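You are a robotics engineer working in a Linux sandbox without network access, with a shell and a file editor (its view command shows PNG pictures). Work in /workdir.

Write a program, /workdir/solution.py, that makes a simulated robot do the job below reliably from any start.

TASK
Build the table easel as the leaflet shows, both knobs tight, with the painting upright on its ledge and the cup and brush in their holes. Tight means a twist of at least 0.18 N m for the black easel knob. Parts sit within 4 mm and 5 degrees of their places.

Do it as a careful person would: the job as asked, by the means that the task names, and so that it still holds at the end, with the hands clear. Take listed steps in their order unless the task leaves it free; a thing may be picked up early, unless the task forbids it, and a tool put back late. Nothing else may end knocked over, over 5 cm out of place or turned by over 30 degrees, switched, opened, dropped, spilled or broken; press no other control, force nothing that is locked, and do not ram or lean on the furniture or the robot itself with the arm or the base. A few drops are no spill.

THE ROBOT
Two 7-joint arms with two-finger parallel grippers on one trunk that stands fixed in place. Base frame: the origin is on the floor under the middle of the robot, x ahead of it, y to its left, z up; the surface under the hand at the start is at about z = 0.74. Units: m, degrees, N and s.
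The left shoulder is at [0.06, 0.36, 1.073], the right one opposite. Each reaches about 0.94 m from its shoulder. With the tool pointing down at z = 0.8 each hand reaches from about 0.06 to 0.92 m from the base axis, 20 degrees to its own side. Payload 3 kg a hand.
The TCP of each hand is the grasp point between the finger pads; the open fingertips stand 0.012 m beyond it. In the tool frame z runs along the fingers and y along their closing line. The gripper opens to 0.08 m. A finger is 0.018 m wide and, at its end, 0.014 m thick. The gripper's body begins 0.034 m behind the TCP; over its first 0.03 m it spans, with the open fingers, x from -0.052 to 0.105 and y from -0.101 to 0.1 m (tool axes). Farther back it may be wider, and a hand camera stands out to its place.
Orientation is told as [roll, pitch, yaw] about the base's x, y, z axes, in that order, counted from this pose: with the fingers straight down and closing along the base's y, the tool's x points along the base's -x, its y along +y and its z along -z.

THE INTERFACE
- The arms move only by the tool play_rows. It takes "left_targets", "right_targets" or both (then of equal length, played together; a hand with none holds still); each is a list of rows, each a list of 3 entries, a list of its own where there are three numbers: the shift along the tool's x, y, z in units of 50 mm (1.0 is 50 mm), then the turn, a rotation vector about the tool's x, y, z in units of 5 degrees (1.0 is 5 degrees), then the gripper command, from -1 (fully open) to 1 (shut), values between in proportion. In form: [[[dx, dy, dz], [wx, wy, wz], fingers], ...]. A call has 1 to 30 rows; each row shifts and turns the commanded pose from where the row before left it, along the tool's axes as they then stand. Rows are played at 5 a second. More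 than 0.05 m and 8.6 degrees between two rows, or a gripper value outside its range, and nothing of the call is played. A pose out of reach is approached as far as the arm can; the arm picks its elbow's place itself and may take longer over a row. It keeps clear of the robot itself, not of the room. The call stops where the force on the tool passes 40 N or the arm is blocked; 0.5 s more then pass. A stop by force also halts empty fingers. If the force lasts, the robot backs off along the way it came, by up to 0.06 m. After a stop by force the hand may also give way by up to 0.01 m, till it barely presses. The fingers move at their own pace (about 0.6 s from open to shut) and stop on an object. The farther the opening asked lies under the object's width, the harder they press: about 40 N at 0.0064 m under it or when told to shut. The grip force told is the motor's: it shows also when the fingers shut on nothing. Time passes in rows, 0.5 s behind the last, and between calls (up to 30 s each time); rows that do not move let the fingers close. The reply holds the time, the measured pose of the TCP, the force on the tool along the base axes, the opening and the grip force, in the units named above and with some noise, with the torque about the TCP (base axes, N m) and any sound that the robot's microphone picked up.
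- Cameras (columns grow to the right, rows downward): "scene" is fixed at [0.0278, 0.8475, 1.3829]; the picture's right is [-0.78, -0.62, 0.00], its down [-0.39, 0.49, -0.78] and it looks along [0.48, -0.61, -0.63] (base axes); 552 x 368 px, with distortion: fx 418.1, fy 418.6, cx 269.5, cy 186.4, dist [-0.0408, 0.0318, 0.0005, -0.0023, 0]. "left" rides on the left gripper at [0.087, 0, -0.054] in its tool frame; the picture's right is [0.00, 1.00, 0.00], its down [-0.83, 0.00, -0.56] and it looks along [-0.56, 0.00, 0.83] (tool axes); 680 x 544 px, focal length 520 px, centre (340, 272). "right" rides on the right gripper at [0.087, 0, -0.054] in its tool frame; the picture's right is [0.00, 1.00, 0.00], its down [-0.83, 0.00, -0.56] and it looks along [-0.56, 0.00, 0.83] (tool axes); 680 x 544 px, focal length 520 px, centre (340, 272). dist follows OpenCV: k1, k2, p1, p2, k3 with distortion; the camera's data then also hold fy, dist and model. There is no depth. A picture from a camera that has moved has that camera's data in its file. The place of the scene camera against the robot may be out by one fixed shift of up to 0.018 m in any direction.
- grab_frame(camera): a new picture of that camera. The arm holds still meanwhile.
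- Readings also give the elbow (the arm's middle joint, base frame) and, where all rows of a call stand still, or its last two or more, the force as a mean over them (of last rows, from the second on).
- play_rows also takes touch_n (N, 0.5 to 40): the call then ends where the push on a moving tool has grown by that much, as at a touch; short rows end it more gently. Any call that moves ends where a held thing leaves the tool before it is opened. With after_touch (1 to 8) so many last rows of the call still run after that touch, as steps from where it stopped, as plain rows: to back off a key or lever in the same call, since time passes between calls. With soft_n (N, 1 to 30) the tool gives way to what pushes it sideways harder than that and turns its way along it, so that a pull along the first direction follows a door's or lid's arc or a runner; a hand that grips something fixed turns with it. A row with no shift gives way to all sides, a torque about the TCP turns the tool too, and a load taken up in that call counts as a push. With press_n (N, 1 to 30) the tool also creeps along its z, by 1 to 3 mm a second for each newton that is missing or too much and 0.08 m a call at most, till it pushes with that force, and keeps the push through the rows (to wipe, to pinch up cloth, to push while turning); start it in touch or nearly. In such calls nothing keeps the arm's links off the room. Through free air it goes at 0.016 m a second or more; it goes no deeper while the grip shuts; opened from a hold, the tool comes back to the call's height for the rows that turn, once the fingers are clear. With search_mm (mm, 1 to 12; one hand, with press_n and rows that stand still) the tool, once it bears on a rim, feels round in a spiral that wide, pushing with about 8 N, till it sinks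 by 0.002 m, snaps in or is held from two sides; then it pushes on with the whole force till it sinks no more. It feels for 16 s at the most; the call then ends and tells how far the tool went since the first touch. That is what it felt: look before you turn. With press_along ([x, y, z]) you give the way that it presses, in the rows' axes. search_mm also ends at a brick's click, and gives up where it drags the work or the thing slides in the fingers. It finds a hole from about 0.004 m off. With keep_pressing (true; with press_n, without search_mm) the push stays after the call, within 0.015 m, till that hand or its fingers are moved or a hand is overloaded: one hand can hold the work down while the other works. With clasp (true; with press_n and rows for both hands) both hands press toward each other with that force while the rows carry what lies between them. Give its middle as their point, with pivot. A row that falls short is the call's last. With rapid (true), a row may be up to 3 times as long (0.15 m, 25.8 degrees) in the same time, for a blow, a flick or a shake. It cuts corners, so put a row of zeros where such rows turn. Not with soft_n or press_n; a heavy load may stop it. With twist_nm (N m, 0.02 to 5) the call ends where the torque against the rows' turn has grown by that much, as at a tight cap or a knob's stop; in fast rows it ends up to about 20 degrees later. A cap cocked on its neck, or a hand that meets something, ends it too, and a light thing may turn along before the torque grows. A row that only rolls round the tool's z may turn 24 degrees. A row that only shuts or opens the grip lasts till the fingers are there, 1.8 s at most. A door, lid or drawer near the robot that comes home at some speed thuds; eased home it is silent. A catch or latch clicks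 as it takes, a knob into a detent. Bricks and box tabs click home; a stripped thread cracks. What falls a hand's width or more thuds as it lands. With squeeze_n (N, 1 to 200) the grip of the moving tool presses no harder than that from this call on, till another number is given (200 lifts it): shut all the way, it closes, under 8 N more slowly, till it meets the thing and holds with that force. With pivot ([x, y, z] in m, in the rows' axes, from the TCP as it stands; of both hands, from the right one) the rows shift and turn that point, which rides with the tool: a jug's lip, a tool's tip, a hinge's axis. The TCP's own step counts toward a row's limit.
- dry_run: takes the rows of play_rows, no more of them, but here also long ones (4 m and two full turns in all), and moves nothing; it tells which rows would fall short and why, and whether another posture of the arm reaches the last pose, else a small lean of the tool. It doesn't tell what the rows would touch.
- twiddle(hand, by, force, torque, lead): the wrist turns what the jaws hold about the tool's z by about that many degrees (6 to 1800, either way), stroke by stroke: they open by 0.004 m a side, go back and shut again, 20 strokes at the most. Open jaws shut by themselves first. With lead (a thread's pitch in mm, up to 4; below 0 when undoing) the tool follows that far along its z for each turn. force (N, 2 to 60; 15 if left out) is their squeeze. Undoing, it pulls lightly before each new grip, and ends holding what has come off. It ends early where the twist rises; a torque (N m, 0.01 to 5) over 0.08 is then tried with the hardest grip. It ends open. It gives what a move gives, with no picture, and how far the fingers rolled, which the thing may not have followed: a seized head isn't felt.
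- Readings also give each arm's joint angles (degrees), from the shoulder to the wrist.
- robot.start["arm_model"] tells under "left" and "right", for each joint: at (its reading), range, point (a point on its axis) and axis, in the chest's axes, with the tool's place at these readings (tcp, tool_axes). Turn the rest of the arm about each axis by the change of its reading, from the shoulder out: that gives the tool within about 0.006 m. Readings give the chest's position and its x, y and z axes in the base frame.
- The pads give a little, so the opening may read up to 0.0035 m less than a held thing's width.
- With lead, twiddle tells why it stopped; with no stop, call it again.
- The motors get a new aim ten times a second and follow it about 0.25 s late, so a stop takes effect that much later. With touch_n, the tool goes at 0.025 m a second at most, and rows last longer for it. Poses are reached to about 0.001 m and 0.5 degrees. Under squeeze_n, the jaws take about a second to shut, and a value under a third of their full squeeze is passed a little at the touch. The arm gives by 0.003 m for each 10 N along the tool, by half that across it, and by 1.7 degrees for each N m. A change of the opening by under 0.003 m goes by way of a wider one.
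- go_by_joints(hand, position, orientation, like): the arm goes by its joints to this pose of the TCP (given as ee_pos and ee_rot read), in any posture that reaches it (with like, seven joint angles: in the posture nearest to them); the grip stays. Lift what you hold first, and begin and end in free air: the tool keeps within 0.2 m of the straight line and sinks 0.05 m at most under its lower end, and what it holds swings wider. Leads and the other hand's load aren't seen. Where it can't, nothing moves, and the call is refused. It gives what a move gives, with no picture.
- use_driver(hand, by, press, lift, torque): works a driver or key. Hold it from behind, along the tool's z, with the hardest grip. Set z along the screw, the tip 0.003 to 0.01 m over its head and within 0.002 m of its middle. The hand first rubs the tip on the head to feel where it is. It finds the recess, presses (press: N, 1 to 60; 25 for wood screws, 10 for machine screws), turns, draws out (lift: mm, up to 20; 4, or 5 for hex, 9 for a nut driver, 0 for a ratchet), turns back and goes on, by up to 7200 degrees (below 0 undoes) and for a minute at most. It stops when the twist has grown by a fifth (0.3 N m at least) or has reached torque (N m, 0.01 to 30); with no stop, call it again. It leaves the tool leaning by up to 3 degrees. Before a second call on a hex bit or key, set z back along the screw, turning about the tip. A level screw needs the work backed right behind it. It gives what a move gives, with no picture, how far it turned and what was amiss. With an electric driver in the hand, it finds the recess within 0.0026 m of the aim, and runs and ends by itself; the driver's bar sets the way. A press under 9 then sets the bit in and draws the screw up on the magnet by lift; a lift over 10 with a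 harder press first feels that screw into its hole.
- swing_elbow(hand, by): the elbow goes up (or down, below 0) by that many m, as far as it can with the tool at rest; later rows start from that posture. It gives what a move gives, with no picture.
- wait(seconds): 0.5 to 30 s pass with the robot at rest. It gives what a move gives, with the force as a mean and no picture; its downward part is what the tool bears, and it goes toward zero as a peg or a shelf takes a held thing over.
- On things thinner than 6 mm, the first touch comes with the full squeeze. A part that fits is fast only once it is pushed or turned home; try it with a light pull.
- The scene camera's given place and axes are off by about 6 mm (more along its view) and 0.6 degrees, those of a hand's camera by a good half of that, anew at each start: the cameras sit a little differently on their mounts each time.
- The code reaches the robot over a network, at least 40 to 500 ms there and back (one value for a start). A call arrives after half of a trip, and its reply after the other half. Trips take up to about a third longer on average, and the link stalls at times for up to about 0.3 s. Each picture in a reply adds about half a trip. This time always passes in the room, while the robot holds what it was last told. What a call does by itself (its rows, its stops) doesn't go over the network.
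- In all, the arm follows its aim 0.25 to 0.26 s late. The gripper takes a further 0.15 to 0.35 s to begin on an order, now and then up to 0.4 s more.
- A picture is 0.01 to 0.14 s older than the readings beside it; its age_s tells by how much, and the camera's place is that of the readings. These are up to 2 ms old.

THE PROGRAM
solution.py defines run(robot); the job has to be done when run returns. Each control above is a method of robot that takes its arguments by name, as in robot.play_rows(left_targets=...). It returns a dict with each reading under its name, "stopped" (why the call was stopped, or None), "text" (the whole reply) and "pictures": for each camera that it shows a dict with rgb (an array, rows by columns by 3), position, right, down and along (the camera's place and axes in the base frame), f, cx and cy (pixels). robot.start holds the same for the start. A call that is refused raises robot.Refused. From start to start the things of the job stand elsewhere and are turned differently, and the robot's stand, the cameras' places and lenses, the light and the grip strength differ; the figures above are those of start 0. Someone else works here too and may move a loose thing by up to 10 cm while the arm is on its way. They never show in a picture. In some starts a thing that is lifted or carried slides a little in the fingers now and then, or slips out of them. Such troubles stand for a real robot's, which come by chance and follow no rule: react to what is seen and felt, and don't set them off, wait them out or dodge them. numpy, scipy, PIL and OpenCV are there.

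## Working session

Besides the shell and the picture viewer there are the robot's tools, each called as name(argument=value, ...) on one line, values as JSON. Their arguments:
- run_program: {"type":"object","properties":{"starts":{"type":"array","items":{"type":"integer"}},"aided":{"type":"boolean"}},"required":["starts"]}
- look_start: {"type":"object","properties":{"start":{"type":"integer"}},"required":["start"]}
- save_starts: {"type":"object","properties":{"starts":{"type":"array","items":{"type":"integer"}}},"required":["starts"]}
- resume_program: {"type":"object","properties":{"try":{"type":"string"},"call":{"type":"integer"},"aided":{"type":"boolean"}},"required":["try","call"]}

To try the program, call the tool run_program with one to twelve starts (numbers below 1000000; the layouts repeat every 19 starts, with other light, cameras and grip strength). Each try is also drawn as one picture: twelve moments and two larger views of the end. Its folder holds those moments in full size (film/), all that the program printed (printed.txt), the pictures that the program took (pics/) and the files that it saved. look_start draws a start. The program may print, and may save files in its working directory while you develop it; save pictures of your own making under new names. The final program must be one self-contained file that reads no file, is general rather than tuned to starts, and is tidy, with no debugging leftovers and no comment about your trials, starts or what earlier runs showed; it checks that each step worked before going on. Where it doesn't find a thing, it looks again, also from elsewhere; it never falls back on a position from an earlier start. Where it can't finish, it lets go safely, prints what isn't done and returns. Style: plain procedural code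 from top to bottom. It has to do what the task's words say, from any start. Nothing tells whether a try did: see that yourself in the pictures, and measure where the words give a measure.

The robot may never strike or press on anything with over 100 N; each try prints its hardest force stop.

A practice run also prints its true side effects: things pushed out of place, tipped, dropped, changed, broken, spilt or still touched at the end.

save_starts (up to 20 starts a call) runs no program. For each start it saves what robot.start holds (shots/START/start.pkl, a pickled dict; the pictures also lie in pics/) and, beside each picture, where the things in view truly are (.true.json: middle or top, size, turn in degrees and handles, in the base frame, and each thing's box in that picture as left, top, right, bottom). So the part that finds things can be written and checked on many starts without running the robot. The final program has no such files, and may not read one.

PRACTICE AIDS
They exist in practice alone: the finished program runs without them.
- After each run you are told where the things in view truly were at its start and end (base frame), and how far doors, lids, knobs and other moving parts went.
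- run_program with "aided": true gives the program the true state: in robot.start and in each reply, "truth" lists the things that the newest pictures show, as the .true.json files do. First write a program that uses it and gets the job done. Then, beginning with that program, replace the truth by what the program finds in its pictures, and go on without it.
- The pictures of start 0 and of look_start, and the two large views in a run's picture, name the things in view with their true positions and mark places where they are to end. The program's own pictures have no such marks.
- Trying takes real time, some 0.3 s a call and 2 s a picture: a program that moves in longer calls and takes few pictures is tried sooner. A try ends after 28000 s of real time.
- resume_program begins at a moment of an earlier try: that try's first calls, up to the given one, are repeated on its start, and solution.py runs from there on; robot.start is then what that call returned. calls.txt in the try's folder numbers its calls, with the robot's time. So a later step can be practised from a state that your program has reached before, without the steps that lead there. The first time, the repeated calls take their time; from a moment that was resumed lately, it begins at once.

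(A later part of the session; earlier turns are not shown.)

```bash
cd /workdir; cat src/60_plan.py src/70_see.py
```

```text
# ---------------------------------------------------------------- choosing how to hold a part

def grips(points, width, tilts, closing=Y, approach=-Z, cost=0.0):
    """Ways to hold a part: tool poses in its frame, tilted about the closing line, with the camera on either side."""
    found = []
    for point, tilt, side in itertools.product(points, tilts, (1, -1)):
        along = turn(closing, tilt) @ approach
        axes = np.column_stack([np.cross(side * closing, along), side * closing, along])
        found.append({"tool": frame_mm(*point, axes), "width": width * MM, "cost": cost})
    return found


def both_ways(*tilts):
    return sorted({sign * tilt for tilt in tilts for sign in (1, -1)})


GRIPS = {
    "upright": [grip for closing, width in ((Y, 24), (X, 20)) for sign in (1, -1) for z, tilts in ((178, (35, 42, 50, 60)), (105, (90,)))
                for out in (0, 4, 8) for grip in grips([z * Z + sign * out * np.cross(closing, Z)], width, sign * np.array(tilts), closing, cost=out / 16)],
    "brace": grips([(0, 14, 24), (0, 20, 19), (0, 26, 17)], 10, both_ways(0, 10, 20, 27, 34, 41, 48, 55, 62), X)
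    + grips([(0, 33, 17)], 10, [-24, -29, -34], X, cost=0.2) + grips([(0, 40, 16.5)], 10, [-17, -21, -25], X, cost=0.6)
    + grips([(0, 46, 16)], 10, [-11, -15], X, cost=1.5),
    "peg": [grip for tilt, x, z in ((0, 8.7, -12), (10, 9.6, -14.2), (20, 10, -16.6), (28, 9.9, -18.7), (36, 9.5, -20.8), (45, 8.9, -23.1))
            for grip in grips([(x, 0, z)], 14, [tilt], approach=-X, cost=tilt / 60)],
    "ledge": grips([(0, -43, 26.5)], 6, [0], cost=1.5) + grips([(x, -12.5, 18) for x in both_ways(0, 6, 12, 18)], 67, both_ways(0, 15, 25, 32)),
    "slat": grips([(x, 0, z) for x in both_ways(0, 5, 10, 15) for z in (33, 39)], 6, both_ways(0, 12, 20, 26, 32))
    + [grip for sign in (1, -1) for grip in grips([(sign * x, 0, 36) for x in (50, 57, 64, 71)], 6, sign * np.array([13, 20, 28, 36]), cost=1.0)],
    "rail": grips([(x, 0, 15) for x in both_ways(0, 20)], 28, both_ways(0, 15)) + grips([(0, 0, 18)], 28, [0], cost=1.0),
    "knob": grips([(0, 0, 15)], 27, [0]) + grips([(0, 0, 18)], 27, [0], cost=0.7) + grips([(0, 0, 17)], 27, both_ways(20, 35, 50), cost=1.0),
    "painting": grips([(0, 0, 152), (0, 0, 153.5)], 4, [0]),
    "brush": grips([(0, 0, 124)], 8, both_ways(0, 12)) + grips([(0, 0, 100)], 8, both_ways(45, 55), cost=0.5),
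    "cup": grips([(0, 0, z) for z in (27, 32)], 40, both_ways(0, 10, 20, 30, 40)),
}
SPINS = {"slat": 2, "rail": 2, "peg": 48, "knob": 24, "brush": 24, "cup": 24}


def usable_grips(kind):
    """The grips at which the part itself leaves the palm free."""
    skin = SHAPES[kind]["skin"]
    return [grip for grip in GRIPS[kind] if min(depth_in(piece, apply(inverse(grip["tool"]), skin)).min() for piece in PALM) > 3 * MM]


def tilt_cost(poses):
    tilt = np.degrees(np.arccos(np.clip(-poses[..., 2, 2], -1, 1)))
    return np.where(tilt < 80, (tilt / 50) ** 2, np.inf)


def room_cost(room):
    return np.where(room > 0.5 * MM, 3 * (1 - np.minimum(room, 0.012) / 0.012) ** 2, np.inf)


def stations(kind, pose, choices, bodies, out, gapes, length=0.04, drop=0.0):
    """For each hand and grip, the cheapest way to hold a part that is at a pose and to leave along out.

    Gives rows of (cost, tool pose, opening, height above the pose at which the hand has to stop).
    """
    count = SPINS.get(kind, 1)
    spins = np.array([pose @ frame(rotation=turn(Z, 360 * k / count)) for k in range(count)])
    levels = np.r_[np.arange(0, drop + MM, 0.006), np.arange(drop + 0.02, length + 0.021, 0.03)]
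    stops = np.count_nonzero(levels < drop + MM)
    best = {hand: [(np.inf, None, 0, 0)] * len(choices) for hand in HANDS}
    owners, tools, costs = [], [], []
    for index, grip in enumerate(choices):
        poses = spins @ grip["tool"]
        poses = poses[np.isfinite(tilt_cost(poses))]
        if len(poses):
            path = np.repeat(poses[:, None], len(levels), 1)
            path[..., :3, 3] += levels[:, None] * out
            flat = path.reshape(-1, 4, 4)
            widths = [min(grip["width"] + gape, 0.08) for gape in gapes]
            palm = room_cost(palm_room(flat, bodies))
            cost = np.array([palm + room_cost(4 * finger_room(flat, width, bodies, 0.003)) + 0.4 * k for k, width in enumerate(widths)])
            cost = np.maximum.accumulate(cost.reshape(len(widths), len(poses), -1)[..., ::-1], axis=2)[..., ::-1][..., :stops]
            cost = cost + tilt_cost(poses)[:, None] + 60 * levels[:stops] + (levels[:stops] > 0)
            for k in np.nonzero(np.isfinite(cost.min((0, 2))))[0]:
                gape, stop = np.unravel_index(cost[:, k].argmin(), cost[:, k].shape)
                owners.append((index, poses[k], widths[gape], levels[stop]))
                tools.append([path[k, stop], *[shifted(path[k, -1], rise * Z) for rise in (0, 0.09)]])
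                costs.append(cost[gape, k, stop])
    for hand in HANDS if owners else ():
        total = costs + room_cost(arm_room(hand, np.vstack(tools), bodies, spine_parked(other(hand))).reshape(-1, 3).min(1))
        for cost, (index, *how) in zip(total, owners):
            if cost < best[hand][index][0]:
                best[hand][index] = (cost, *how)
    return best


def levelled(pose):
    """A part's attitude with its most nearly vertical axis set straight."""
    axis = pose[:3, np.abs(pose[2, :3]).argmax()]
    return align(axis * np.sign(axis[2]), Z) @ pose[:3, :3]


def ground_heights(name):
    """A map of the heights on which a part could rest; endless where it may not."""
    heights = np.where(state["top"] > 0, state["table"], np.inf)
    base = state["poses"]["base"]
    for kind, pose in parts_now([name]):
        for piece in SHAPES[kind]["solids"]:
            corners = apply(pose, piece["corners"])
            covered = outline_mask(to_cells(corners), heights.shape) > 0
            heights[covered] = np.maximum(heights[covered], corners[:, 2].max() if kind == "base" or "tray" in kind else np.inf)
    for x, y, radius in HOLES:
        heights[outline_mask(to_cells(apply(base, np.column_stack([circle(radius, 12) + (x, y), np.zeros(12)]) * MM)), heights.shape) > 0] -= 0.01
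    return heights


def resting_spots(name):
    """Poses in which a part can be set down for a new grip: on the base, on a tray or on the table."""
    model, attitude = SHAPES[kind_of(name)], levelled(state["poses"][name])
    foot = frame(-attitude @ model["middle"] * (1, 1, 0) - (model["corners"] @ attitude[2]).min() * Z, attitude)
    axes = pivot_of(kind_of(name), foot)[:3, :3]
    skin = apply(foot, model["skin"]) @ axes
    sole = skin[skin[:, 2] < 0.5 * MM]
    half = np.maximum(np.abs(sole[:, :2]).max(0), 3 * MM)
    span = [np.linspace(-reach, reach, int(reach / 0.002) + 2) for reach in np.abs(skin[:, :2]).max(0) + 0.008]
    patch = np.array(list(itertools.product(*span, [0])))
    quarters = [(patch[:, :2] * signs > 0.4 * half).all(1) & (np.abs(patch[:, :2]) <= half + 2 * MM).all(1)
                for signs in itertools.product((-1, 1), repeat=2)]
    grid = np.array([(x, y, 0) for x in np.arange(0.32, 0.78, 0.02) for y in np.arange(-0.35, 0.65, 0.02)])
    heights, bodies = ground_heights(name), bodies_of(parts_now([name]))
    yaws = [0] if SPINS.get(kind_of(name), 1) > 2 and abs(attitude[2, 2]) > 0.9 else range(0, 360, 30)
    levels = []
    for yaw in yaws:
        cells = np.round(to_cells(grid[:, None] + patch @ (turn(Z, yaw) @ axes).T)).astype(int)
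        under = heights[cells[..., 1], cells[..., 0]]
        touching = under >= under.max(1, keepdims=True) - 0.5 * MM
        steady = np.all([touching[:, quarter].any(1) for quarter in quarters], axis=0) if half[0] > 0.09 else touching.all(1)
        levels.append(np.where(steady, under.max(1), np.inf))
    levels = np.array(levels).T
    merit = distances(bodies, grid + (state["table"] + 0.13) * Z, 0.12) + 0.04 * np.isfinite(levels).mean(1)
    merit -= 0.2 * np.linalg.norm(grid[:, :2] - (0.45, state["poses"]["base"][1, 3] - 0.05), axis=1)
    chosen, spots = [], []
    for index in np.argsort(-merit):
        if len(spots) < 60 and np.isfinite(levels[index]).any() and all(np.linalg.norm(grid[index] - grid[k]) > 0.07 for k in chosen):
            chosen.append(index)
            spots += [frame(grid[index] + level * Z, turn(Z, yaw)) @ foot for yaw, level in zip(yaws, levels[index]) if np.isfinite(level)]
    return spots


def plan(names, goal):
    """Chooses which of the parts to take, with which hand and grip, and whether to set it down once on the way."""
    kind, place = kind_of(goal), PLACES[goal]
    choices, base = usable_grips(kind), state["poses"]["base"]
    extra = np.array([grip["cost"] for grip in choices])
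    scores = lambda found: {hand: np.array([row[0] for row in found[hand]]) + extra for hand in HANDS}
    everything = bodies_of(parts_now())
    ends = stations(kind, base @ place["pose"], choices, everything, -base[:3, :3] @ place["way"], [0.012, 0.007], place["entry"] + 0.02 * (kind == "ledge"), place["drop"])
    end_costs = scores(ends)
    if kind == "knob":
        for hand in HANDS:
            end_costs[hand][[grip["tool"][2, 2] > -0.99 for grip in choices]] = np.inf
    options, starts = [], {}
    DBG["ends"], DBG["starts"], DBG["choices"] = ends, starts, choices  #DBG
    for name in names:
        starts[name] = stations(kind, state["poses"][name], choices, bodies_of(parts_now([name])), Z, [0.024, 0.012])
        for hand in HANDS:
            total = scores(starts[name])[hand] + end_costs[hand] - extra
            index = total.argmin()
            options.append((total[index], name, hand, choices[index], starts[name][hand][index], ends[hand][index], None))
    if min(option[0] for option in options) > RELAY_COST + 1 and kind not in ("peg", "brush", "painting"):
        for name in names:
            start_costs = scores(starts[name])
            standing = tilt_cost(frame(rotation=levelled(state["poses"][name])) @ np.array([grip["tool"] for grip in choices]))
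            shortlist = sorted({index for costs in (start_costs, end_costs) for hand in HANDS
                                for index in np.argsort(costs[hand] + standing)[:6] if np.isfinite(costs[hand][index])})
            for spot in resting_spots(name) if shortlist else []:
                middle = stations(kind, spot, [choices[index] for index in shortlist], bodies_of(parts_now([name])), Z, [0.024])
                there = {hand: np.array([row[0] for row in middle[hand]]) for hand in HANDS}
                onward = min((there[hand] + end_costs[hand][shortlist]).min() for hand in HANDS)
                for hand in HANDS:
                    total = start_costs[hand][shortlist] + there[hand]
                    k = total.argmin()
                    options.append((RELAY_COST + total[k] + onward, name, hand, choices[shortlist[k]], starts[name][hand][shortlist[k]], middle[hand][k], spot))
    return min(options, key=lambda option: option[0])


RELAY_COST = 2.0


# ---------------------------------------------------------------- measuring close up

def easel_names():
    return [name for name in state["poses"] if name == "base" or name in PLACES]


def parts_named(names):
    return [(kind_of(name), state["poses"][name]) for name in names]


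def information(view, parts, others, pivot):
    """How sharply a view would tell the six small moves of some parts about a pivot."""
    points, tangents = visible_edges(view, parts, others)
    _, _, gain, weight = edge_courses(view, points, tangents)
    rates = twist_rates(points, gain, pivot)
    return rates.T @ (rates * weight[:, None]) * min(1.0, 100 / max(weight.sum(), 1)) ** 0.5 / 4


def viewpoints(hand, target, ranges, tilts):
    """Clear tool poses from which a hand's camera looks at a point, as (cost, pose), one for each place of the camera."""
    places = list(itertools.product(ranges, range(0, 360, 24), tilts))
    poses = np.array([eye_pose(hand, target, *place, roll) for place in places for roll in (0, 50, -50, 110, -110, 180)])
    fixed, skin = bodies_of(parts_now()), np.vstack([PALM_SKIN[::4], finger_points(opening(hand))[::5]])
    room = np.min([distances(fixed, carried(poses, skin), 0.04).min(1) - 0.01, arm_room(hand, poses, fixed, spine_now(other(hand)), 0.03),
                   distances(arm_bodies(other(hand)), carried(poses, skin), 0.08, False).min(1) - 0.05], axis=0)
    cost = np.where(room > 0.012, tilt_cost(poses) + 30 * (0.03 - room), np.inf).reshape(len(places), -1)
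    return [(row.min(), poses[6 * k + row.argmin()]) for k, row in enumerate(cost) if np.isfinite(row.min())]


def survey_point(hand, spots, told_by, known, rates, enough, most):
    """Takes pictures from the most telling of the spots, until the doubt about what rates measure is small enough."""
    mate = arm_bodies(other(hand))
    spots = [(cost, spot, told_by(blank_view(hand, spot, opening(hand), mate))) for cost, spot in spots]
    doubt = lambda told: np.sqrt(np.einsum("ij,jk,ik->i", rates, np.linalg.inv(told), rates).max())
    views, fewest = [], max(0, len(spots) - 12)
    while len(spots) > fewest and len(views) < most and (not views or doubt(known) > enough):
        effort = [1 + 0.12 * cost + 0.4 * gap(spot, tool(hand))[0] + gap(spot, tool(hand))[1] / 800 for cost, spot, _ in spots]
        volume = [np.linalg.det(known + told) ** -0.1 * doubt(known + told) ** 0.5 for _, _, told in spots]
        _, spot, told = spots.pop(np.argmin(np.multiply(effort, volume)))
        if go(hand, spot):
            views.append(look(hand))
            known = known + told
            print("    view", views[-1]["id"], len(spots), "doubt %.2f" % (doubt(known) / MM))  #DBG
    if not views:
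        raise RuntimeError(f"the {hand} hand finds no place to look from")
    return views


def corner_rates(corners, pivot, way):
    """How points move across a way with the six small moves about a pivot; along the way counts for less."""
    return np.vstack([twist_rates(corners, np.tile(axis * (1 - 0.6 * abs(axis @ way)), (len(corners), 1)), pivot) for axis in align(Z, -way).T])


def look_at(hand, name):
    """Takes close pictures of a lying part and refines its pose; tells how well it matched."""
    kind, pose = kind_of(name), state["poses"][name]
    pivot, others, spread = pivot_of(kind, pose), parts_now([name]), spread_of([3, 3, 2], 3)
    size = np.ptp(SHAPES[kind]["corners"], axis=0).max()
    spots = viewpoints(hand, pivot[:3, 3], (0.2 + 0.4 * size, 0.38), (20, 40))
    views = survey_point(hand, spots, lambda view: information(view, [(kind, pose)], others, pivot), np.diag(spread ** -2),
                         corner_rates(apply(pose, SHAPES[kind]["corners"]), pivot, -Z), 0.0, 2)
    state["poses"][name], quality = refined(kind, pose, views, spread, others)
    print("    look_at", name, "%.2f" % quality, p6(inverse(pivot) @ state["poses"][name] @ inverse(pose) @ pivot))  #DBG
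    note_fit(views)  #DBG
    return quality


def lead_points(goal):
    """The corners of a part that go in first, in its own frame."""
    corners = SHAPES[kind_of(goal)]["corners"]
    ahead = corners @ PLACES[goal]["pose"][:3, :3].T @ PLACES[goal]["way"]
    return corners[ahead > ahead.max() - 3 * MM]


def easel_views(hand, name, goal, pose, enough):
    """Pictures that show a part against the easel; each camera's place is set right by the easel."""
    part, easel, rest = [(kind_of(name), pose)], parts_named(set(easel_names()) - {name}), parts_now(easel_names() + [name])
    lead, way = apply(pose, lead_points(goal)), state["poses"]["base"][:3, :3] @ PLACES[goal]["way"]
    pivot = frame(lead.mean(0))

    def told_by(view):
        of_part = information(view, part, easel + rest, pivot)
        of_easel = information(view, easel, part + rest, pivot) + np.diag(spread_of(1.5, 0.4) ** -2)
        return of_part - of_part @ np.linalg.solve(of_part + of_easel, of_part)

    spots = viewpoints(hand, pivot[:3, 3], (0.24, 0.32, 0.43), (30, 48, 62, 74))
    views = survey_point(hand, spots, told_by, np.diag(spread_of(3, 2) ** -2), corner_rates(lead, pivot, way), enough, 3)
    anchor(views, pivot, name)
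    return views


def anchor(views, pivot, name):
    """Follows the easel if it has been shifted, then sets each view's camera right by it."""
    names = [known for known in easel_names() if known != name]
    rest, middle = parts_now(names), frame(apply(state["poses"]["base"], SHAPES["base"]["middle"]))
    move, quality, _ = fit(parts_named(names), views, middle, spread_of([3, 3, 0.01], [0.01, 0.01, 1.5]), rest)
    state["poses"].update({known: move @ state["poses"][known] for known in names})
    for view in views:
        slip, share, _ = fit(parts_named(names), [view], pivot, spread_of(1.5, 0.4), rest)
        view["given"] = inverse(slip) @ view["given"]
        print("    anchor", view["id"], "%.2f %.2f" % (quality, share), p6(inverse(middle) @ move @ middle)[[0, 1, 5]], p6(inverse(pivot) @ slip @ pivot))  #DBG
    return quality


def refit(name, views, spread):
    """Refines the pose of a part of the easel; tells how well it matched."""
    pose = state["poses"][name]
    move, quality, _ = fit([(kind_of(name), pose)], views, pose, spread, parts_now([name]))
    state["poses"][name] = move @ pose
    print("    refit", name, "%.2f" % quality, p6(inverse(state["poses"]["base"] @ PLACES[name]["pose"]) @ move @ pose))  #DBG
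    return quality


def measure_load(hand, goal):
    """Measures with the other hand's camera how the part sits in this one, and how its guides stand."""
    name, grip = state["held"][hand]
    pose = tool(hand) @ grip
    views = easel_views(other(hand), name, goal, pose, 0.3 * MM)
    for guide in PLACES[goal]["on"]:
        refit(guide, views, spread_of([0.4, 0.4, 0.01], [0.6, 0.6, 1.5]))
    move, quality, doubt = fit([(kind_of(name), pose)], views, tool(hand), spread_of([3, 1.5, 3], [1, 3, 1.5]), parts_now([name]))
    state["held"][hand] = name, inverse(tool(hand)) @ move @ pose
    print("    load", name, "%.2f" % quality, p6(inverse(tool(hand)) @ move @ tool(hand)), np.r_[doubt[:3] / MM, np.degrees(doubt[3:])])  #DBG
    note_fit(views)  #DBG
    return quality


def measure_knob(hand, goal):
    """Finds the stud from two sides, and the knob above it, with the camera of the hand that holds the knob."""
    name, grip = state["held"][hand]
    views, guide = [look(hand)], PLACES[goal]["on"][0]
    about = frame(load_pose(hand)[:3, 3])
    turned = [about @ frame(rotation=turn(Z, angle)) @ inverse(about) @ state["aim"][hand] for angle in (80, -80)]
    travel(hand, min(turned, key=lambda pose: abs(wrist_roll(hand, pose)[1] - EASY_POSTURE[6])))
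    views.append(look(hand))
    anchor(views, about, name)
    pose, others = state["poses"][guide], parts_now([guide])
    move, quality, _ = fit([("stud", pose)], views, pose, spread_of([0.01, 0.01, 0.3], [0.4, 0.4, 0.01]), others)
    state["poses"][guide] = move @ pose
    print("    stud", "%.2f" % quality, p6(inverse(state["poses"]["base"] @ PLACES[guide]["pose"]) @ move @ pose))  #DBG
    move, quality, doubt = fit([("knob", load_pose(hand))], views[1:], tool(hand), spread_of([2, 1.5, 1.5], [0.5, 2, 0.01]), parts_now([name]))
    state["held"][hand] = name, inverse(tool(hand)) @ move @ load_pose(hand)
    print("    load", name, "%.2f" % quality, p6(inverse(tool(hand)) @ move @ tool(hand)), np.r_[doubt[:3] / MM, np.degrees(doubt[3:])])  #DBG
    note_fit(views)  #DBG
```

```bash
cd /workdir; cat src/80_work.py src/90_run.py; cat dev/dbg.py dev/x_a.py dev/x_r.py dev/x_k.py dev/r.sh dev/build.py dev/env.py dev/ed.py
```

```text
# ---------------------------------------------------------------- handling the parts

def pick(hand, name, grip, station):
    """Grips a part and lifts it; where the fingertips have to go near to the ground, they feel for it first."""
    _, at, width, _ = station
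    set_grip(hand, width)
    travel(hand, shifted(at, 0.04 * Z))
    settle(hand, shifted(at, 0.04 * Z), MM)
    if nudge(hand, -0.034 * Z, 0.004, touch_n=5):
        nudge(hand, 0.05 * Z, 0.008)
        raise RuntimeError("the fingers met something above the " + kind_of(name))
    depths = np.arange(0, 6, 0.25) * MM
    blocked = finger_room(np.array([shifted(at, -depth * Z) for depth in depths]), width, bodies_of(parts_now([name]))) < 0
    spare = depths[blocked.argmax()]
    if feel(hand, (at[2, 3] - tool(hand)[2, 3] - blocked.any() * (spare + 3 * MM)) * Z, 3):
        at = shifted(at, np.clip(tool(hand)[2, 3] + max(spare, MM) - at[2, 3], -3 * MM, 3 * MM) * Z)
    settle(hand, at, 0.8 * MM)
    set_grip(hand, 0)
    print("    pick", name, "width %.1f" % (opening(hand) / MM), p6(inverse(at) @ tool(hand)), "dz %.1f" % ((at - station[1])[2, 3] / MM), spare / MM)  #DBG
    if not -3.5 * MM < opening(hand) - grip["width"] < 1.5 * MM:
        set_grip(hand, width)
        nudge(hand, 0.05 * Z, 0.008)
        raise RuntimeError("the fingers missed the " + kind_of(name))
    held = inverse(tool(hand)) @ shifted(state["poses"].pop(name), (at - station[1])[:3, 3])
    state["held"][hand] = name, shifted(held, -Y * (held @ grip["tool"])[1, 3])
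    nudge(hand, 0.04 * Z, 0.008)


def release(hand, name, width, out):
    """Lets go of the part, which is known by this name from now on, and draws back."""
    state["poses"][name] = tool(hand) @ state["held"].pop(hand)[1]
    set_grip(hand, width)
    nudge(hand, out, 0.01)


def put_down(hand, spot, station):
    name, grip = state["held"][hand]
    at = nearest_spin(name, spot, station[1] @ grip) @ inverse(grip)
    travel(hand, shifted(at, 0.02 * Z))
    settle(hand, shifted(at, 0.02 * Z), MM)
    nudge(hand, -0.014 * Z, 0.004, touch_n=3) or feel(hand, -0.012 * Z, 2, 0.6 * MM)
    print("    put_down", name, p6(inverse(at) @ tool(hand)))  #DBG
    release(hand, name, station[2], 0.05 * Z)


def nearest_spin(name, pose, now):
    """Of the poses that are the same for a symmetric part, the one nearest to another."""
    count = SPINS.get(kind_of(name), 1)
    angle = yaw_of(pose[:3, :3].T @ now[:3, 0])
    return pose @ frame(rotation=turn(Z, angle if count > 2 else 180 * round(angle / 180) * (count - 1)))


def guide_moves(goal):
    """For each upright that guides a part, the move from its place on the base to where it stands."""
    return [state["poses"][guide] @ inverse(PLACES[guide]["pose"]) for guide in PLACES[goal]["on"]] or [state["poses"]["base"]]


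def gate_of(goal):
    """The pose at which a part enters its place, as its guides stand, and the way in."""
    place, moves = PLACES[goal], guide_moves(goal)
    gate = shifted(place["pose"], -place["way"] * place["entry"])
    if len(moves) == 1:
        return moves[0] @ gate, moves[0][:3, :3] @ place["way"]
    ends = [apply(move @ gate, end) for move, end in zip(moves, ENDS)]
    return frame(np.mean(ends, axis=0), turn(Z, yaw_of(ends[1] - ends[0]))), -Z


def mouths_of(goal):
    """The poses from which a part enters. One that spans both uprights goes in aslant, one end after the other;
    the first end then draws its upright along."""
    (gate, way), moves = gate_of(goal), guide_moves(goal)
    if len(moves) == 1:
        return [gate]
    aslant, nominal = gate @ frame(rotation=turn(Y, -2.4)), shifted(PLACES[goal]["pose"], PLACES[goal]["entry"] * Z)
    shifts = [apply(move @ nominal, end) - apply(aslant, end) for move, end in zip(moves, ENDS)]
    return [shifted(aslant, shift - (kind_of(goal) == "slat") * gate[:3, 0] * (gate[:3, 0] @ shift)) for shift in shifts]


def load_pose(hand):
    return tool(hand) @ state["held"][hand][1]


def hold_at(hand, goal, pose, within=0.45 * MM):
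    """Brings the part in a hand to a pose close by, minding most the end that goes in first."""
    grip = state["held"][hand][1]
    settle(hand, nearest_spin(goal, pose, load_pose(hand)) @ inverse(grip), within, apply(grip, lead_points(goal)))


def bring(hand, goal, station):
    """Carries the part to just before its place and measures how it sits in the hand."""
    grip, (gate, way) = state["held"][hand][1], gate_of(goal)
    gate = nearest_spin(goal, gate, station[1] @ grip) @ inverse(grip)
    travel(hand, shifted(gate, state["poses"]["base"][:3, :3] @ PLACES[goal]["hover"]))
    (measure_knob if kind_of(goal) == "knob" else measure_load)(hand, goal)
    park(other(hand))


KNOB_TWIST = 0.3
HOPS = np.array([(0, 0), (0, 0), (0.7, 0), (-0.7, 0), (0, 0.7), (0, -0.7)]) * MM


def depth_of(hand, goal):
    gate, way = gate_of(goal)
    return (load_pose(hand)[:3, 3] - gate[:3, 3]) @ way


def draw_together(hand, goal, mouth):
    """The ledge's weight spreads the uprights: the rail, on one stud, pushes them along until they resist.
    Returns the pose at which its other hole is then over the other stud."""
    along = state["poses"]["base"][:3, 0]
    hold_at(hand, goal, shifted(mouth, 2 * MM * Z), 0.8 * MM)
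    feel(hand, 0.013 * along, 2)
    status("drawn", hand)  #DBG
    return shifted(mouth, along * ((load_pose(hand) - mouth)[:3, 3] @ along - 2.5 * MM))


def enter(hand, goal):
    """Feels the part into its place, with small hops where it lands on the rim; tells whether it went in."""
    way = gate_of(goal)[1]
    across = state["poses"]["base"][:3, :3] @ align(-Z, PLACES[goal]["way"])[:, :2]
    for end, mouth in enumerate(mouths_of(goal)):
        if end and kind_of(goal) == "rail":
            mouth = draw_together(hand, goal, mouth)
        for hop in HOPS:
            hold_at(hand, goal, shifted(mouth, across @ hop - way * 2 * MM))
            feel(hand, way * 7.5 * MM, 1.5)
            status("hop %s" % (hop / MM), hand)  #DBG
            if (load_pose(hand) - mouth)[:3, 3] @ way > 3 * MM:
                break
            nudge(hand, -way * 2.5 * MM, 2 * MM)
        else:
            nudge(hand, -way * 0.012, 3 * MM)
            return False
    return True


def slide_home(hand, goal, short):
    """Slides the entered part on, to its place or to short of it; returns how far it still has to go."""
    gate, way = gate_of(goal)
    left = lambda: PLACES[goal]["entry"] - depth_of(hand, goal)
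    if kind_of(goal) == "rail":
        gate = shifted(state["poses"]["base"] @ PLACES[goal]["pose"], -way * PLACES[goal]["entry"])
    if len(PLACES[goal]["on"]) == 2:
        hold_at(hand, goal, shifted(gate, way * depth_of(hand, goal)), 0.8 * MM)
    if left() > short + 5 * MM:
        nudge(hand, way * (left() - short - 4 * MM), 2.5 * MM, touch_n=4)
        if PLACES[goal]["entry"] > 0.03:
            hold_at(hand, goal, shifted(gate, way * depth_of(hand, goal)), 0.8 * MM)
        status("slide", hand)  #DBG
    feel(hand, way * (left() - short + 3 * MM * (short == 0)), 4)
    status("home", hand)  #DBG
    return left()


def weight_on(hand):
    return -call("wait", seconds=1.0)[hand + "_mean force"][2]


def catch_thread(hand, goal):
    """Sets the knob on its stud; tells whether a light pull shows that the thread has caught."""
    gate, free = gate_of(goal)[0], weight_on(hand)
    for hop in HOPS[1:]:
        hold_at(hand, goal, shifted(gate, 2.3 * tool(hand)[:3, :2] @ hop + 3 * MM * Z), 0.6 * MM)
        feel(hand, -7 * MM * Z, 2)
        status("stud %s" % (hop / MM), hand)  #DBG
        nudge(hand, 3.5 * MM * Z, MM)
        if weight_on(hand) > free + 0.7:
            feel(hand, -5 * MM * Z, 3)
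            return True
    nudge(hand, 0.008 * Z)
    return False


def tighten(hand):
    """Screws on the knob between the fingers until its twist has risen; tells whether it has."""
    for _ in range(6):
        reply = call("twiddle", hand=hand, by=1800, lead=1.2, torque=KNOB_TWIST, force=40)
        state["aim"][hand] = tool(hand)
        status("twiddle %s %s" % (reply["fingers rolled"], reply["stopped"]), hand)  #DBG
        if reply["stopped"]:
            return "torque asked for" in reply["stopped"]
    return False


def fit_knob(hand, goal, station):
    for _ in range(3):
        bring(hand, goal, station)
        if catch_thread(hand, goal):
            break
    else:
        raise RuntimeError("the knob does not catch on its stud")
    set_grip(hand, 0.042)
    settle(hand, posed(load_pose(hand)[:3, 3] + 0.016 * Z, spin_and_lean(tool(hand))[0]), MM)
    checkpoint("caught")  #DBG
    DBG.get("skip") or tighten(hand)
    for torque in DBG.get("torques", ()):  #DBG
        reply = call("twiddle", hand=hand, by=60, lead=1.2, torque=torque, force=40); state["aim"][hand] = tool(hand); look(hand); print(torque, reply["fingers rolled"], reply["stopped"], [l for l in reply["text"].split("\n") if "sound" in l], tz("knob"), tz("base"))  #DBG
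    release(hand, goal, 0.045, 0.03 * Z)
    state["poses"][goal] = guide_moves(goal)[0] @ PLACES[goal]["pose"]
    true_state(goal)  #DBG


def fit_part(hand, goal, station):
    if kind_of(goal) == "knob":
        return fit_knob(hand, goal, station)
    for _ in range(3):
        bring(hand, goal, station)
        if enter(hand, goal):
            break
    else:
        raise RuntimeError("the " + kind_of(goal) + " does not go in")
    slide_home(hand, goal, station[3])
    way = gate_of(goal)[1]
    release(hand, goal, station[2], -way * (PLACES[goal]["entry"] - station[3] + 0.012))
    state["poses"][goal] = shifted(state["poses"][goal], way * station[3]) @ PLACES[goal]["tips"]
    views = easel_views(hand, goal, goal, state["poses"][goal], 0.8 * MM)
    refit(goal, views, spread_of(1.5, 1.5))
    note_fit(views)  #DBG
    true_state(goal)  #DBG


# ---------------------------------------------------------------- the job

KIT = ["base", "small_tray", "long_tray", "leaflet", "ledge", "rail", "upright 1", "upright 2", "slat 1", "slat 2", "slat 3",
       "painting", "brace 1", "brace 2", "peg 1", "peg 2", "brush", "cup", "knob 1", "knob 2"]
SURVEY = {"left": [(0.42, 0.20), (0.70, 0.22), (0.68, 0.55), (0.42, 0.58)], "right": [(0.42, -0.05), (0.70, -0.05), (0.70, -0.36), (0.42, -0.38)]}


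def calibrate(views):
    """Fits the cameras' mounts, and the base, to pictures of the base."""
    for _ in range(2):
        base = state["poses"]["base"]
        base = state["poses"]["base"] = frame((*base[:2, 3], state["table"]), turn(Z, yaw_of(base[:3, 0])))
        move, _, _ = fit([("base", base)], views, pivot_of("base", base), spread_of([3, 3, 0.01], [0.01, 0.01, 1]),
                         parts_now(["base"]), calibrate=True, search=False)
        state["poses"]["base"] = move @ base
    print("    mounts", *[p6(state["mount"][hand]) for hand in HANDS], p6(state["poses"]["base"]))  #DBG


def survey():
    views = []
    for hand in HANDS:
        nudge(hand, Z * (1.2 - tool(hand)[2, 3]), 0.045)
    move("right", posed((0.42, -0.45, 1.2)))
    for hand, side in zip(HANDS, (1, -1)):
        for x, y in SURVEY[hand]:
            move(hand, eye_pose(hand, np.array([x, y, state["table"]]), 0.58, yaw_of((x - 0.06, y - side * 0.36)) - side * 160, 0))
            views.append(look(hand))
    state["top"] = table_top(views)
    for name in KIT:
        boxed = kind_of(name) in ("slat", "painting", "brace", "peg", "brush")
        pose, value = search(name, views, apply(state["poses"]["small_tray"], SHAPES["small_tray"]["corners"]) if boxed else None)
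        state["poses"][name] = pose
        print("   ", name, "%.2f" % value, p6(pose)) if value < 0.5 else 0  #DBG
        if name == "base":
            calibrate(views)
    for hand in HANDS[::-1]:
        park(other(hand))
        spots = viewpoints(hand, apply(state["poses"]["base"], SHAPES["base"]["middle"]), (0.3,), (15, 45))
        seen = [view["tool"] for view in views if view["hand"] == hand]
        while spots and len(seen) < 8:
            _, spot = spots.pop(np.argmax([min(gap(spot, pose)[1] for pose in seen) - 25 * cost for cost, spot in spots]))
            if go(hand, spot):
                seen.append(spot)
                views.append(look(hand))
    calibrate(views)
    for name in KIT[1:]:
        kind = kind_of(name)
        state["poses"][name], _ = refined(kind, state["poses"][name], views, spread_of(2, [*RESTS[kind][0]["loose"], 1.5]), parts_now([name]))
    print(*["%s %s" % (name, p6(pose)) for name, pose in state["poses"].items()], sep="\n", file=open("survey.txt", "w"))  #DBG


def fetch(goal):
    """Takes up a part for a place, in a grip that suits the place; returns the hand and its station there."""
    kind = kind_of(goal)
    for _ in range(3):
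        _, name, hand, *_ = plan([name for name in state["poses"] if kind_of(name) == kind and name not in PLACES], goal)
        park(other(hand))
        look_at(hand, name)
        cost, name, hand, grip, start, end, spot = plan([name], goal)
        print("  plan %.1f" % cost, name, hand, p6(grip["tool"]), "relay" if spot is not None else "", "drop %.0f" % (end[3] / MM))  #DBG
        park(other(hand))
        pick(hand, name, grip, start)
        if spot is None:
            return hand, end
        put_down(hand, spot, end)
        checkpoint("relay " + goal)  #DBG
import pickle
import warnings; warnings.simplefilter("ignore")
np.set_printoptions(precision=2,suppress=True,linewidth=200)
def load(f):
    r=pickle.load(open(f,'rb')); h=[k for k in r['pictures'] if k!='scene'][0]
    return view_from(r['pictures'][h],h,r.get('opening',0.08))
def use_start(i):
    import types
    d=pickle.load(open('/workdir/shots/%d/start.pkl'%(i%19),'rb'))
    start_up(types.SimpleNamespace(start=d))
    return d
def draw(view,parts,others=(),z=2,crop=False,pad=25,size=None,fingers=False):
    im=view['rgb'][...,::-1].astype(np.uint8)
    px=project(view,visible_edges(view,parts,others)[0])[0] if parts else np.zeros((0,2))
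    x0=y0=0
    if crop and len(px):
        c=(px.min(0)+px.max(0))/2; s=int((px.max(0)-px.min(0)).max()+2*pad); s=min(s,680)
        x0,y0=int(c[0]-s/2),int(c[1]-s/2)
        im=cv2.warpAffine(im,np.float32([[1,0,-x0],[0,1,-y0]]),(s,s)); z=(size or 480)/s
    im=cv2.resize(im,None,fx=z,fy=z,interpolation=cv2.INTER_CUBIC)
    for p in px: cv2.circle(im,tuple(int(round(v*16)) for v in ((p-(x0,y0)+0.5)*z-0.5)),14,(255,255,0),-1,cv2.LINE_AA,4)
    if fingers:
        for pose,pieces,g in view['screens'][:2]+view['screens'][4:]:
            for pc in pieces:
                for a,b in pc['edges']:
                    q=(project(view,apply(pose,[a,b]))[0]-(x0,y0)+0.5)*z
                    cv2.line(im,tuple(q[0].astype(int).tolist()),tuple(q[1].astype(int).tolist()),(255,0,255),1)
    if crop: im=cv2.resize(im,(size or 480,size or 480))
    return np.ascontiguousarray(im[::-1,::-1])
def sheet(ims,cols,out):
    ims=list(ims)
    while len(ims)%cols: ims.append(ims[0]*0)
    cv2.imwrite(out,np.vstack([np.hstack(ims[i:i+cols]) for i in range(0,len(ims),cols)]))
def p6(T):
    return np.r_[T[:3,3]*1000,Rotation.from_matrix(T[:3,:3]).as_euler('xyz',degrees=True)]
import time; DBG={'n':0,'v':0,'t0':time.time()}
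def note_call(name,arguments,reply):
    DBG['n']+=1
    r=state['read']
    with open('log.txt','a') as f:
        a={k:(len(v) if k.endswith('targets') else v) for k,v in arguments.items()}
        f.write('%d %s %s -> %s\n'%(DBG['n'],name,a,reply.get('stopped')))
        for h in HANDS:
            if h+'_targets' in arguments or arguments.get('hand')==h:
                f.write('    %s %s F%s T%s w%.1f g%.0f q%s\n'%(h,np.array(r[h+'_ee_pos'])*1000,r[h+'_ee_rot'],r[h+'_wrist_force'],r[h+'_wrist_torque'],r[h+'_grip_width']*1000,r[h+'_gripper_force'],r[h+'_joint angles']) if 0 else '    %s %s %s F%s T%s w%.1f g%.0f q%s\n'%(h,np.array(r[h+'_ee_pos'])*1000,r[h+'_ee_rot'],r[h+'_wrist_force'],r[h+'_wrist_torque'],r[h+'_grip_width']*1000,r[h+'_gripper_force'],r[h+'_joint angles']))
    with open('texts.txt','a') as f: f.write('## %d\n%s\n'%(DBG['n'],reply.get('text')))
def keep_view(view):
    DBG['v']+=1; view['id']=DBG['v']
    d={k:v for k,v in view.items() if k not in('rgb','tone')}; d['rgb']=view['rgb'].astype(np.uint8); d['bracket']=state['bracket']; d['mount']=dict(state['mount']); d['call']=DBG['n']
    d['poses']=dict(state['poses']); d['held']=dict(state['held']); d['read']={k:v for k,v in state['read'].items() if k not in ('pictures','text','arm_model','truth')}
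    pickle.dump(d,open('v%03d.pkl'%DBG['v'],'wb'))
def loadv(f,mount=False):
    d=pickle.load(open(f,'rb')); d['rgb']=d['rgb'].astype(np.float32); d['tone']=cv2.GaussianBlur(np.sqrt(d['rgb']+10),(0,0),0.7); state['bracket']=d['bracket']
    if mount: state['mount']=dict(d['mount'])
    d.setdefault('size',(680,544)); d.setdefault('screens',[(d['tool']@p,FINGER,1.5*MM) for p in finger_poses(d['opening'])])
    return d
def truth_of(i):
    import json
    th={}
    for c in ['scene','left','right']:
        for t in json.load(open(f'/workdir/shots/{i%19}/pics/000_{c}.true.json'))['things']: th[(t['name'],tuple(t['centre']))]=t
    names={'easel base':'base','easel upright':'upright','easel brace':'brace','red ledge peg':'peg','easel ledge':'ledge','easel slat':'slat','easel top rail':'rail','flower painting':'painting','teal dipper':'cup','purple brush':'brush','black easel knob':'knob'}
    return [(names[t['name']],np.array(t['centre']),t['yaw'],t['tilt']) for t in th.values()]
def note_fit(views):
    for v in views:
        im=draw(v,parts_now(),z=1.5); cv2.imwrite('f%03d.jpg'%v['id'],im)
        pickle.dump({'given':v['given'],'poses':dict(state['poses']),'held':dict(state['held']),'parts':parts_now()},open('f%03d.pkl'%v['id'],'wb'))
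def checkpoint(label,**extra):
    d={k:v for k,v in state.items() if k not in('robot',)}; d['read']={k:v for k,v in d['read'].items() if k!='pictures'}
    pickle.dump((d,DBG['n'],DBG['v'],extra),open('c%04d.pkl'%DBG['n'],'wb')); import time
    print('== call %d %s t=%.0f cpu=%.0f real=%.0f'%(DBG['n'],label,state['read']['clock'],time.process_time(),time.time()-DBG['t0']))
def restore(robot,f):
    d,DBG['n'],DBG['v'],extra=pickle.load(open(f,'rb')); state.update(d); state['robot']=robot
    return extra
def status(tag,hand):
    r=state['read']; rel=inverse(state['poses']['base'])
    print('   ',tag,p6(rel@tool(hand)@state['held'][hand][1]) if hand in state['held'] else '','F',rel[:3,:3]@r[hand+'_wrist_force'],'T',rel[:3,:3]@r[hand+'_wrist_torque'],'w%.1f'%(opening(hand)/MM),'STOP' if r.get('stopped') else '',*[l for l in r['text'].split('\n') if 'sound' in l or 'hear' in l or 'search' in l])
TN={'easel base':'base','easel upright':'upright','easel brace':'brace','red ledge peg':'peg','easel ledge':'ledge','easel slat':'slat','easel top rail':'rail','flower painting':'painting','teal dipper':'cup','purple brush':'brush','black easel knob':'knob'}
def true_state(goal):
    tr=state['read'].get('truth')
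    if not tr: return
    tr=tr['things'] if isinstance(tr,dict) else tr
    b=[t for t in tr if t['name']=='easel base']
    B=frame(np.array(b[0]['centre'])-0.013*Z,turn(Z,b[0]['yaw'])) if b else state['poses']['base']
    want=apply(PLACES[goal]['pose'],SHAPES[kind_of(goal)]['middle'])
    c=[(np.linalg.norm(apply(inverse(B),t['centre'])-want),k) for k,t in enumerate(tr) if TN.get(t['name'])==kind_of(goal)]
    if c: t=tr[min(c)[1]]; print('    TRUE',goal,(apply(inverse(B),t['centre'])-want)*1000,'yaw',wrap(t['yaw']-yaw_of(B[:3,0])),'tilt',t['tilt'],'base err',p6(inverse(B)@state['poses']['base'])[[0,1,5]])
def note_dry(hand,reply):
    DBG['n']+=1
    with open('log.txt','a') as f: f.write('%d dry %s %s\n'%(DBG['n'],hand,reply['text']))
    if 'short' in reply['text']: print('    DRY',DBG['n'],reply['text'][:170])
def tz(kind):
    tr=state['read'].get('truth') or []; tr=tr['things'] if isinstance(tr,dict) else tr
    return [(t['centre'],t['yaw'],t['tilt']) for t in tr if TN.get(t['name'])==kind]
def steps(goals):
    for goal in goals:
        for attempt in range(3):
            try:
                hand,station=fetch(goal); fit_part(hand,goal,station); checkpoint('done '+goal); break
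            except RuntimeError as e:
                print('TROUBLE',e,DBG['n']); DBG['n']+=1000; checkpoint('trouble'); DBG['n']-=1000
                if 'slipped' not in str(e): return
                hand=list(state['held'])[0]; near=load_pose(hand)[:3,3]*(1,1,0)+Z*0.75; name,_=state['held'].pop(hand)
                set_grip(hand,0.08); nudge(hand,Z*0.1); vs=[]
                for c,spot in sorted(viewpoints(hand,near,(0.5,),(20,)),key=lambda s:s[0])[:9:3]:
                    travel(hand,spot); vs.append(look(hand))
                state['poses'][name],val=search(name,vs); print('refound',val,p6(state['poses'][name]))
                if val<0.4: return
def run(robot):
    start_up(robot)
    survey(); checkpoint('survey')
    steps(list(PLACES)[:6])
def run(robot):
    restore(robot,RESUME[0])
    steps(list(PLACES)[RESUME[1]:RESUME[2]])
def run(robot):
    restore(robot,RESUME[0])
    for n in easel_names():
        if n in PLACES: state['poses'][n][2,3]=(state['poses']['base']@PLACES[n]['pose'])[2,3]
    DBG['skip']=True
    steps(list(PLACES)[RESUME[1]:RESUME[2]])
#!/bin/bash
# r.sh RUN CALL first last
cd /workdir; printf "RESUME=('/workdir/runs/%s/c%04d.pkl',%s,%s)\n" $1 $2 $3 $4 > dev/x_res.py; python3 dev/build.py dev/x_a.py dev/x_res.py ${5:-dev/x_r.py}
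import sys,glob,re
def text(extra=None,final=False):
    s=''.join(open(f).read() for f in sorted(glob.glob('/workdir/src/*.py')))
    if final: s=''.join(l for l in s.splitlines(True) if '#DBG' not in l)
    if extra: s+='\n\n'+''.join(open(e).read()+'\n' for e in extra)
    return s
if __name__=='__main__':
    a=sys.argv[1:]
    if a==['final']: open('/workdir/solution.py','w').write(text(final=True))
    else: open('/workdir/solution.py','w').write(text(['/workdir/dev/dbg.py']+a))
import sys,re,glob,time; sys.path.insert(0,'/workdir/dev')
import build
exec(compile(build.text(['/workdir/dev/dbg.py']),'/workdir/dev/all_dump.py','exec'))
open('/workdir/dev/all_dump.py','w').write(build.text(['/workdir/dev/dbg.py']))
def sub(f,a,b,cnt=1):
    f='/workdir/src/'+[x for x in __import__('os').listdir('/workdir/src') if x.startswith(f)][0] if len(f)==2 else f
    s=open(f).read(); assert a in s,(f,a); open(f,'w').write(s.replace(a,b) if cnt==0 else s.replace(a,b,cnt))
def redef(f,name,new):
    """replace top-level def `name` by new text"""
    import re
    f='/workdir/src/'+[x for x in __import__('os').listdir('/workdir/src') if x.startswith(f)][0]
    s=open(f).read(); a=s.index('\ndef %s('%name)+1
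    m=re.search(r'\n\n\n|\n*\Z',s[a:]); b=a+m.start()
    open(f,'w').write(s[:a]+new.strip('\n')+s[b:] if new.strip() else s[:a]+s[b:].lstrip('\n'))
```

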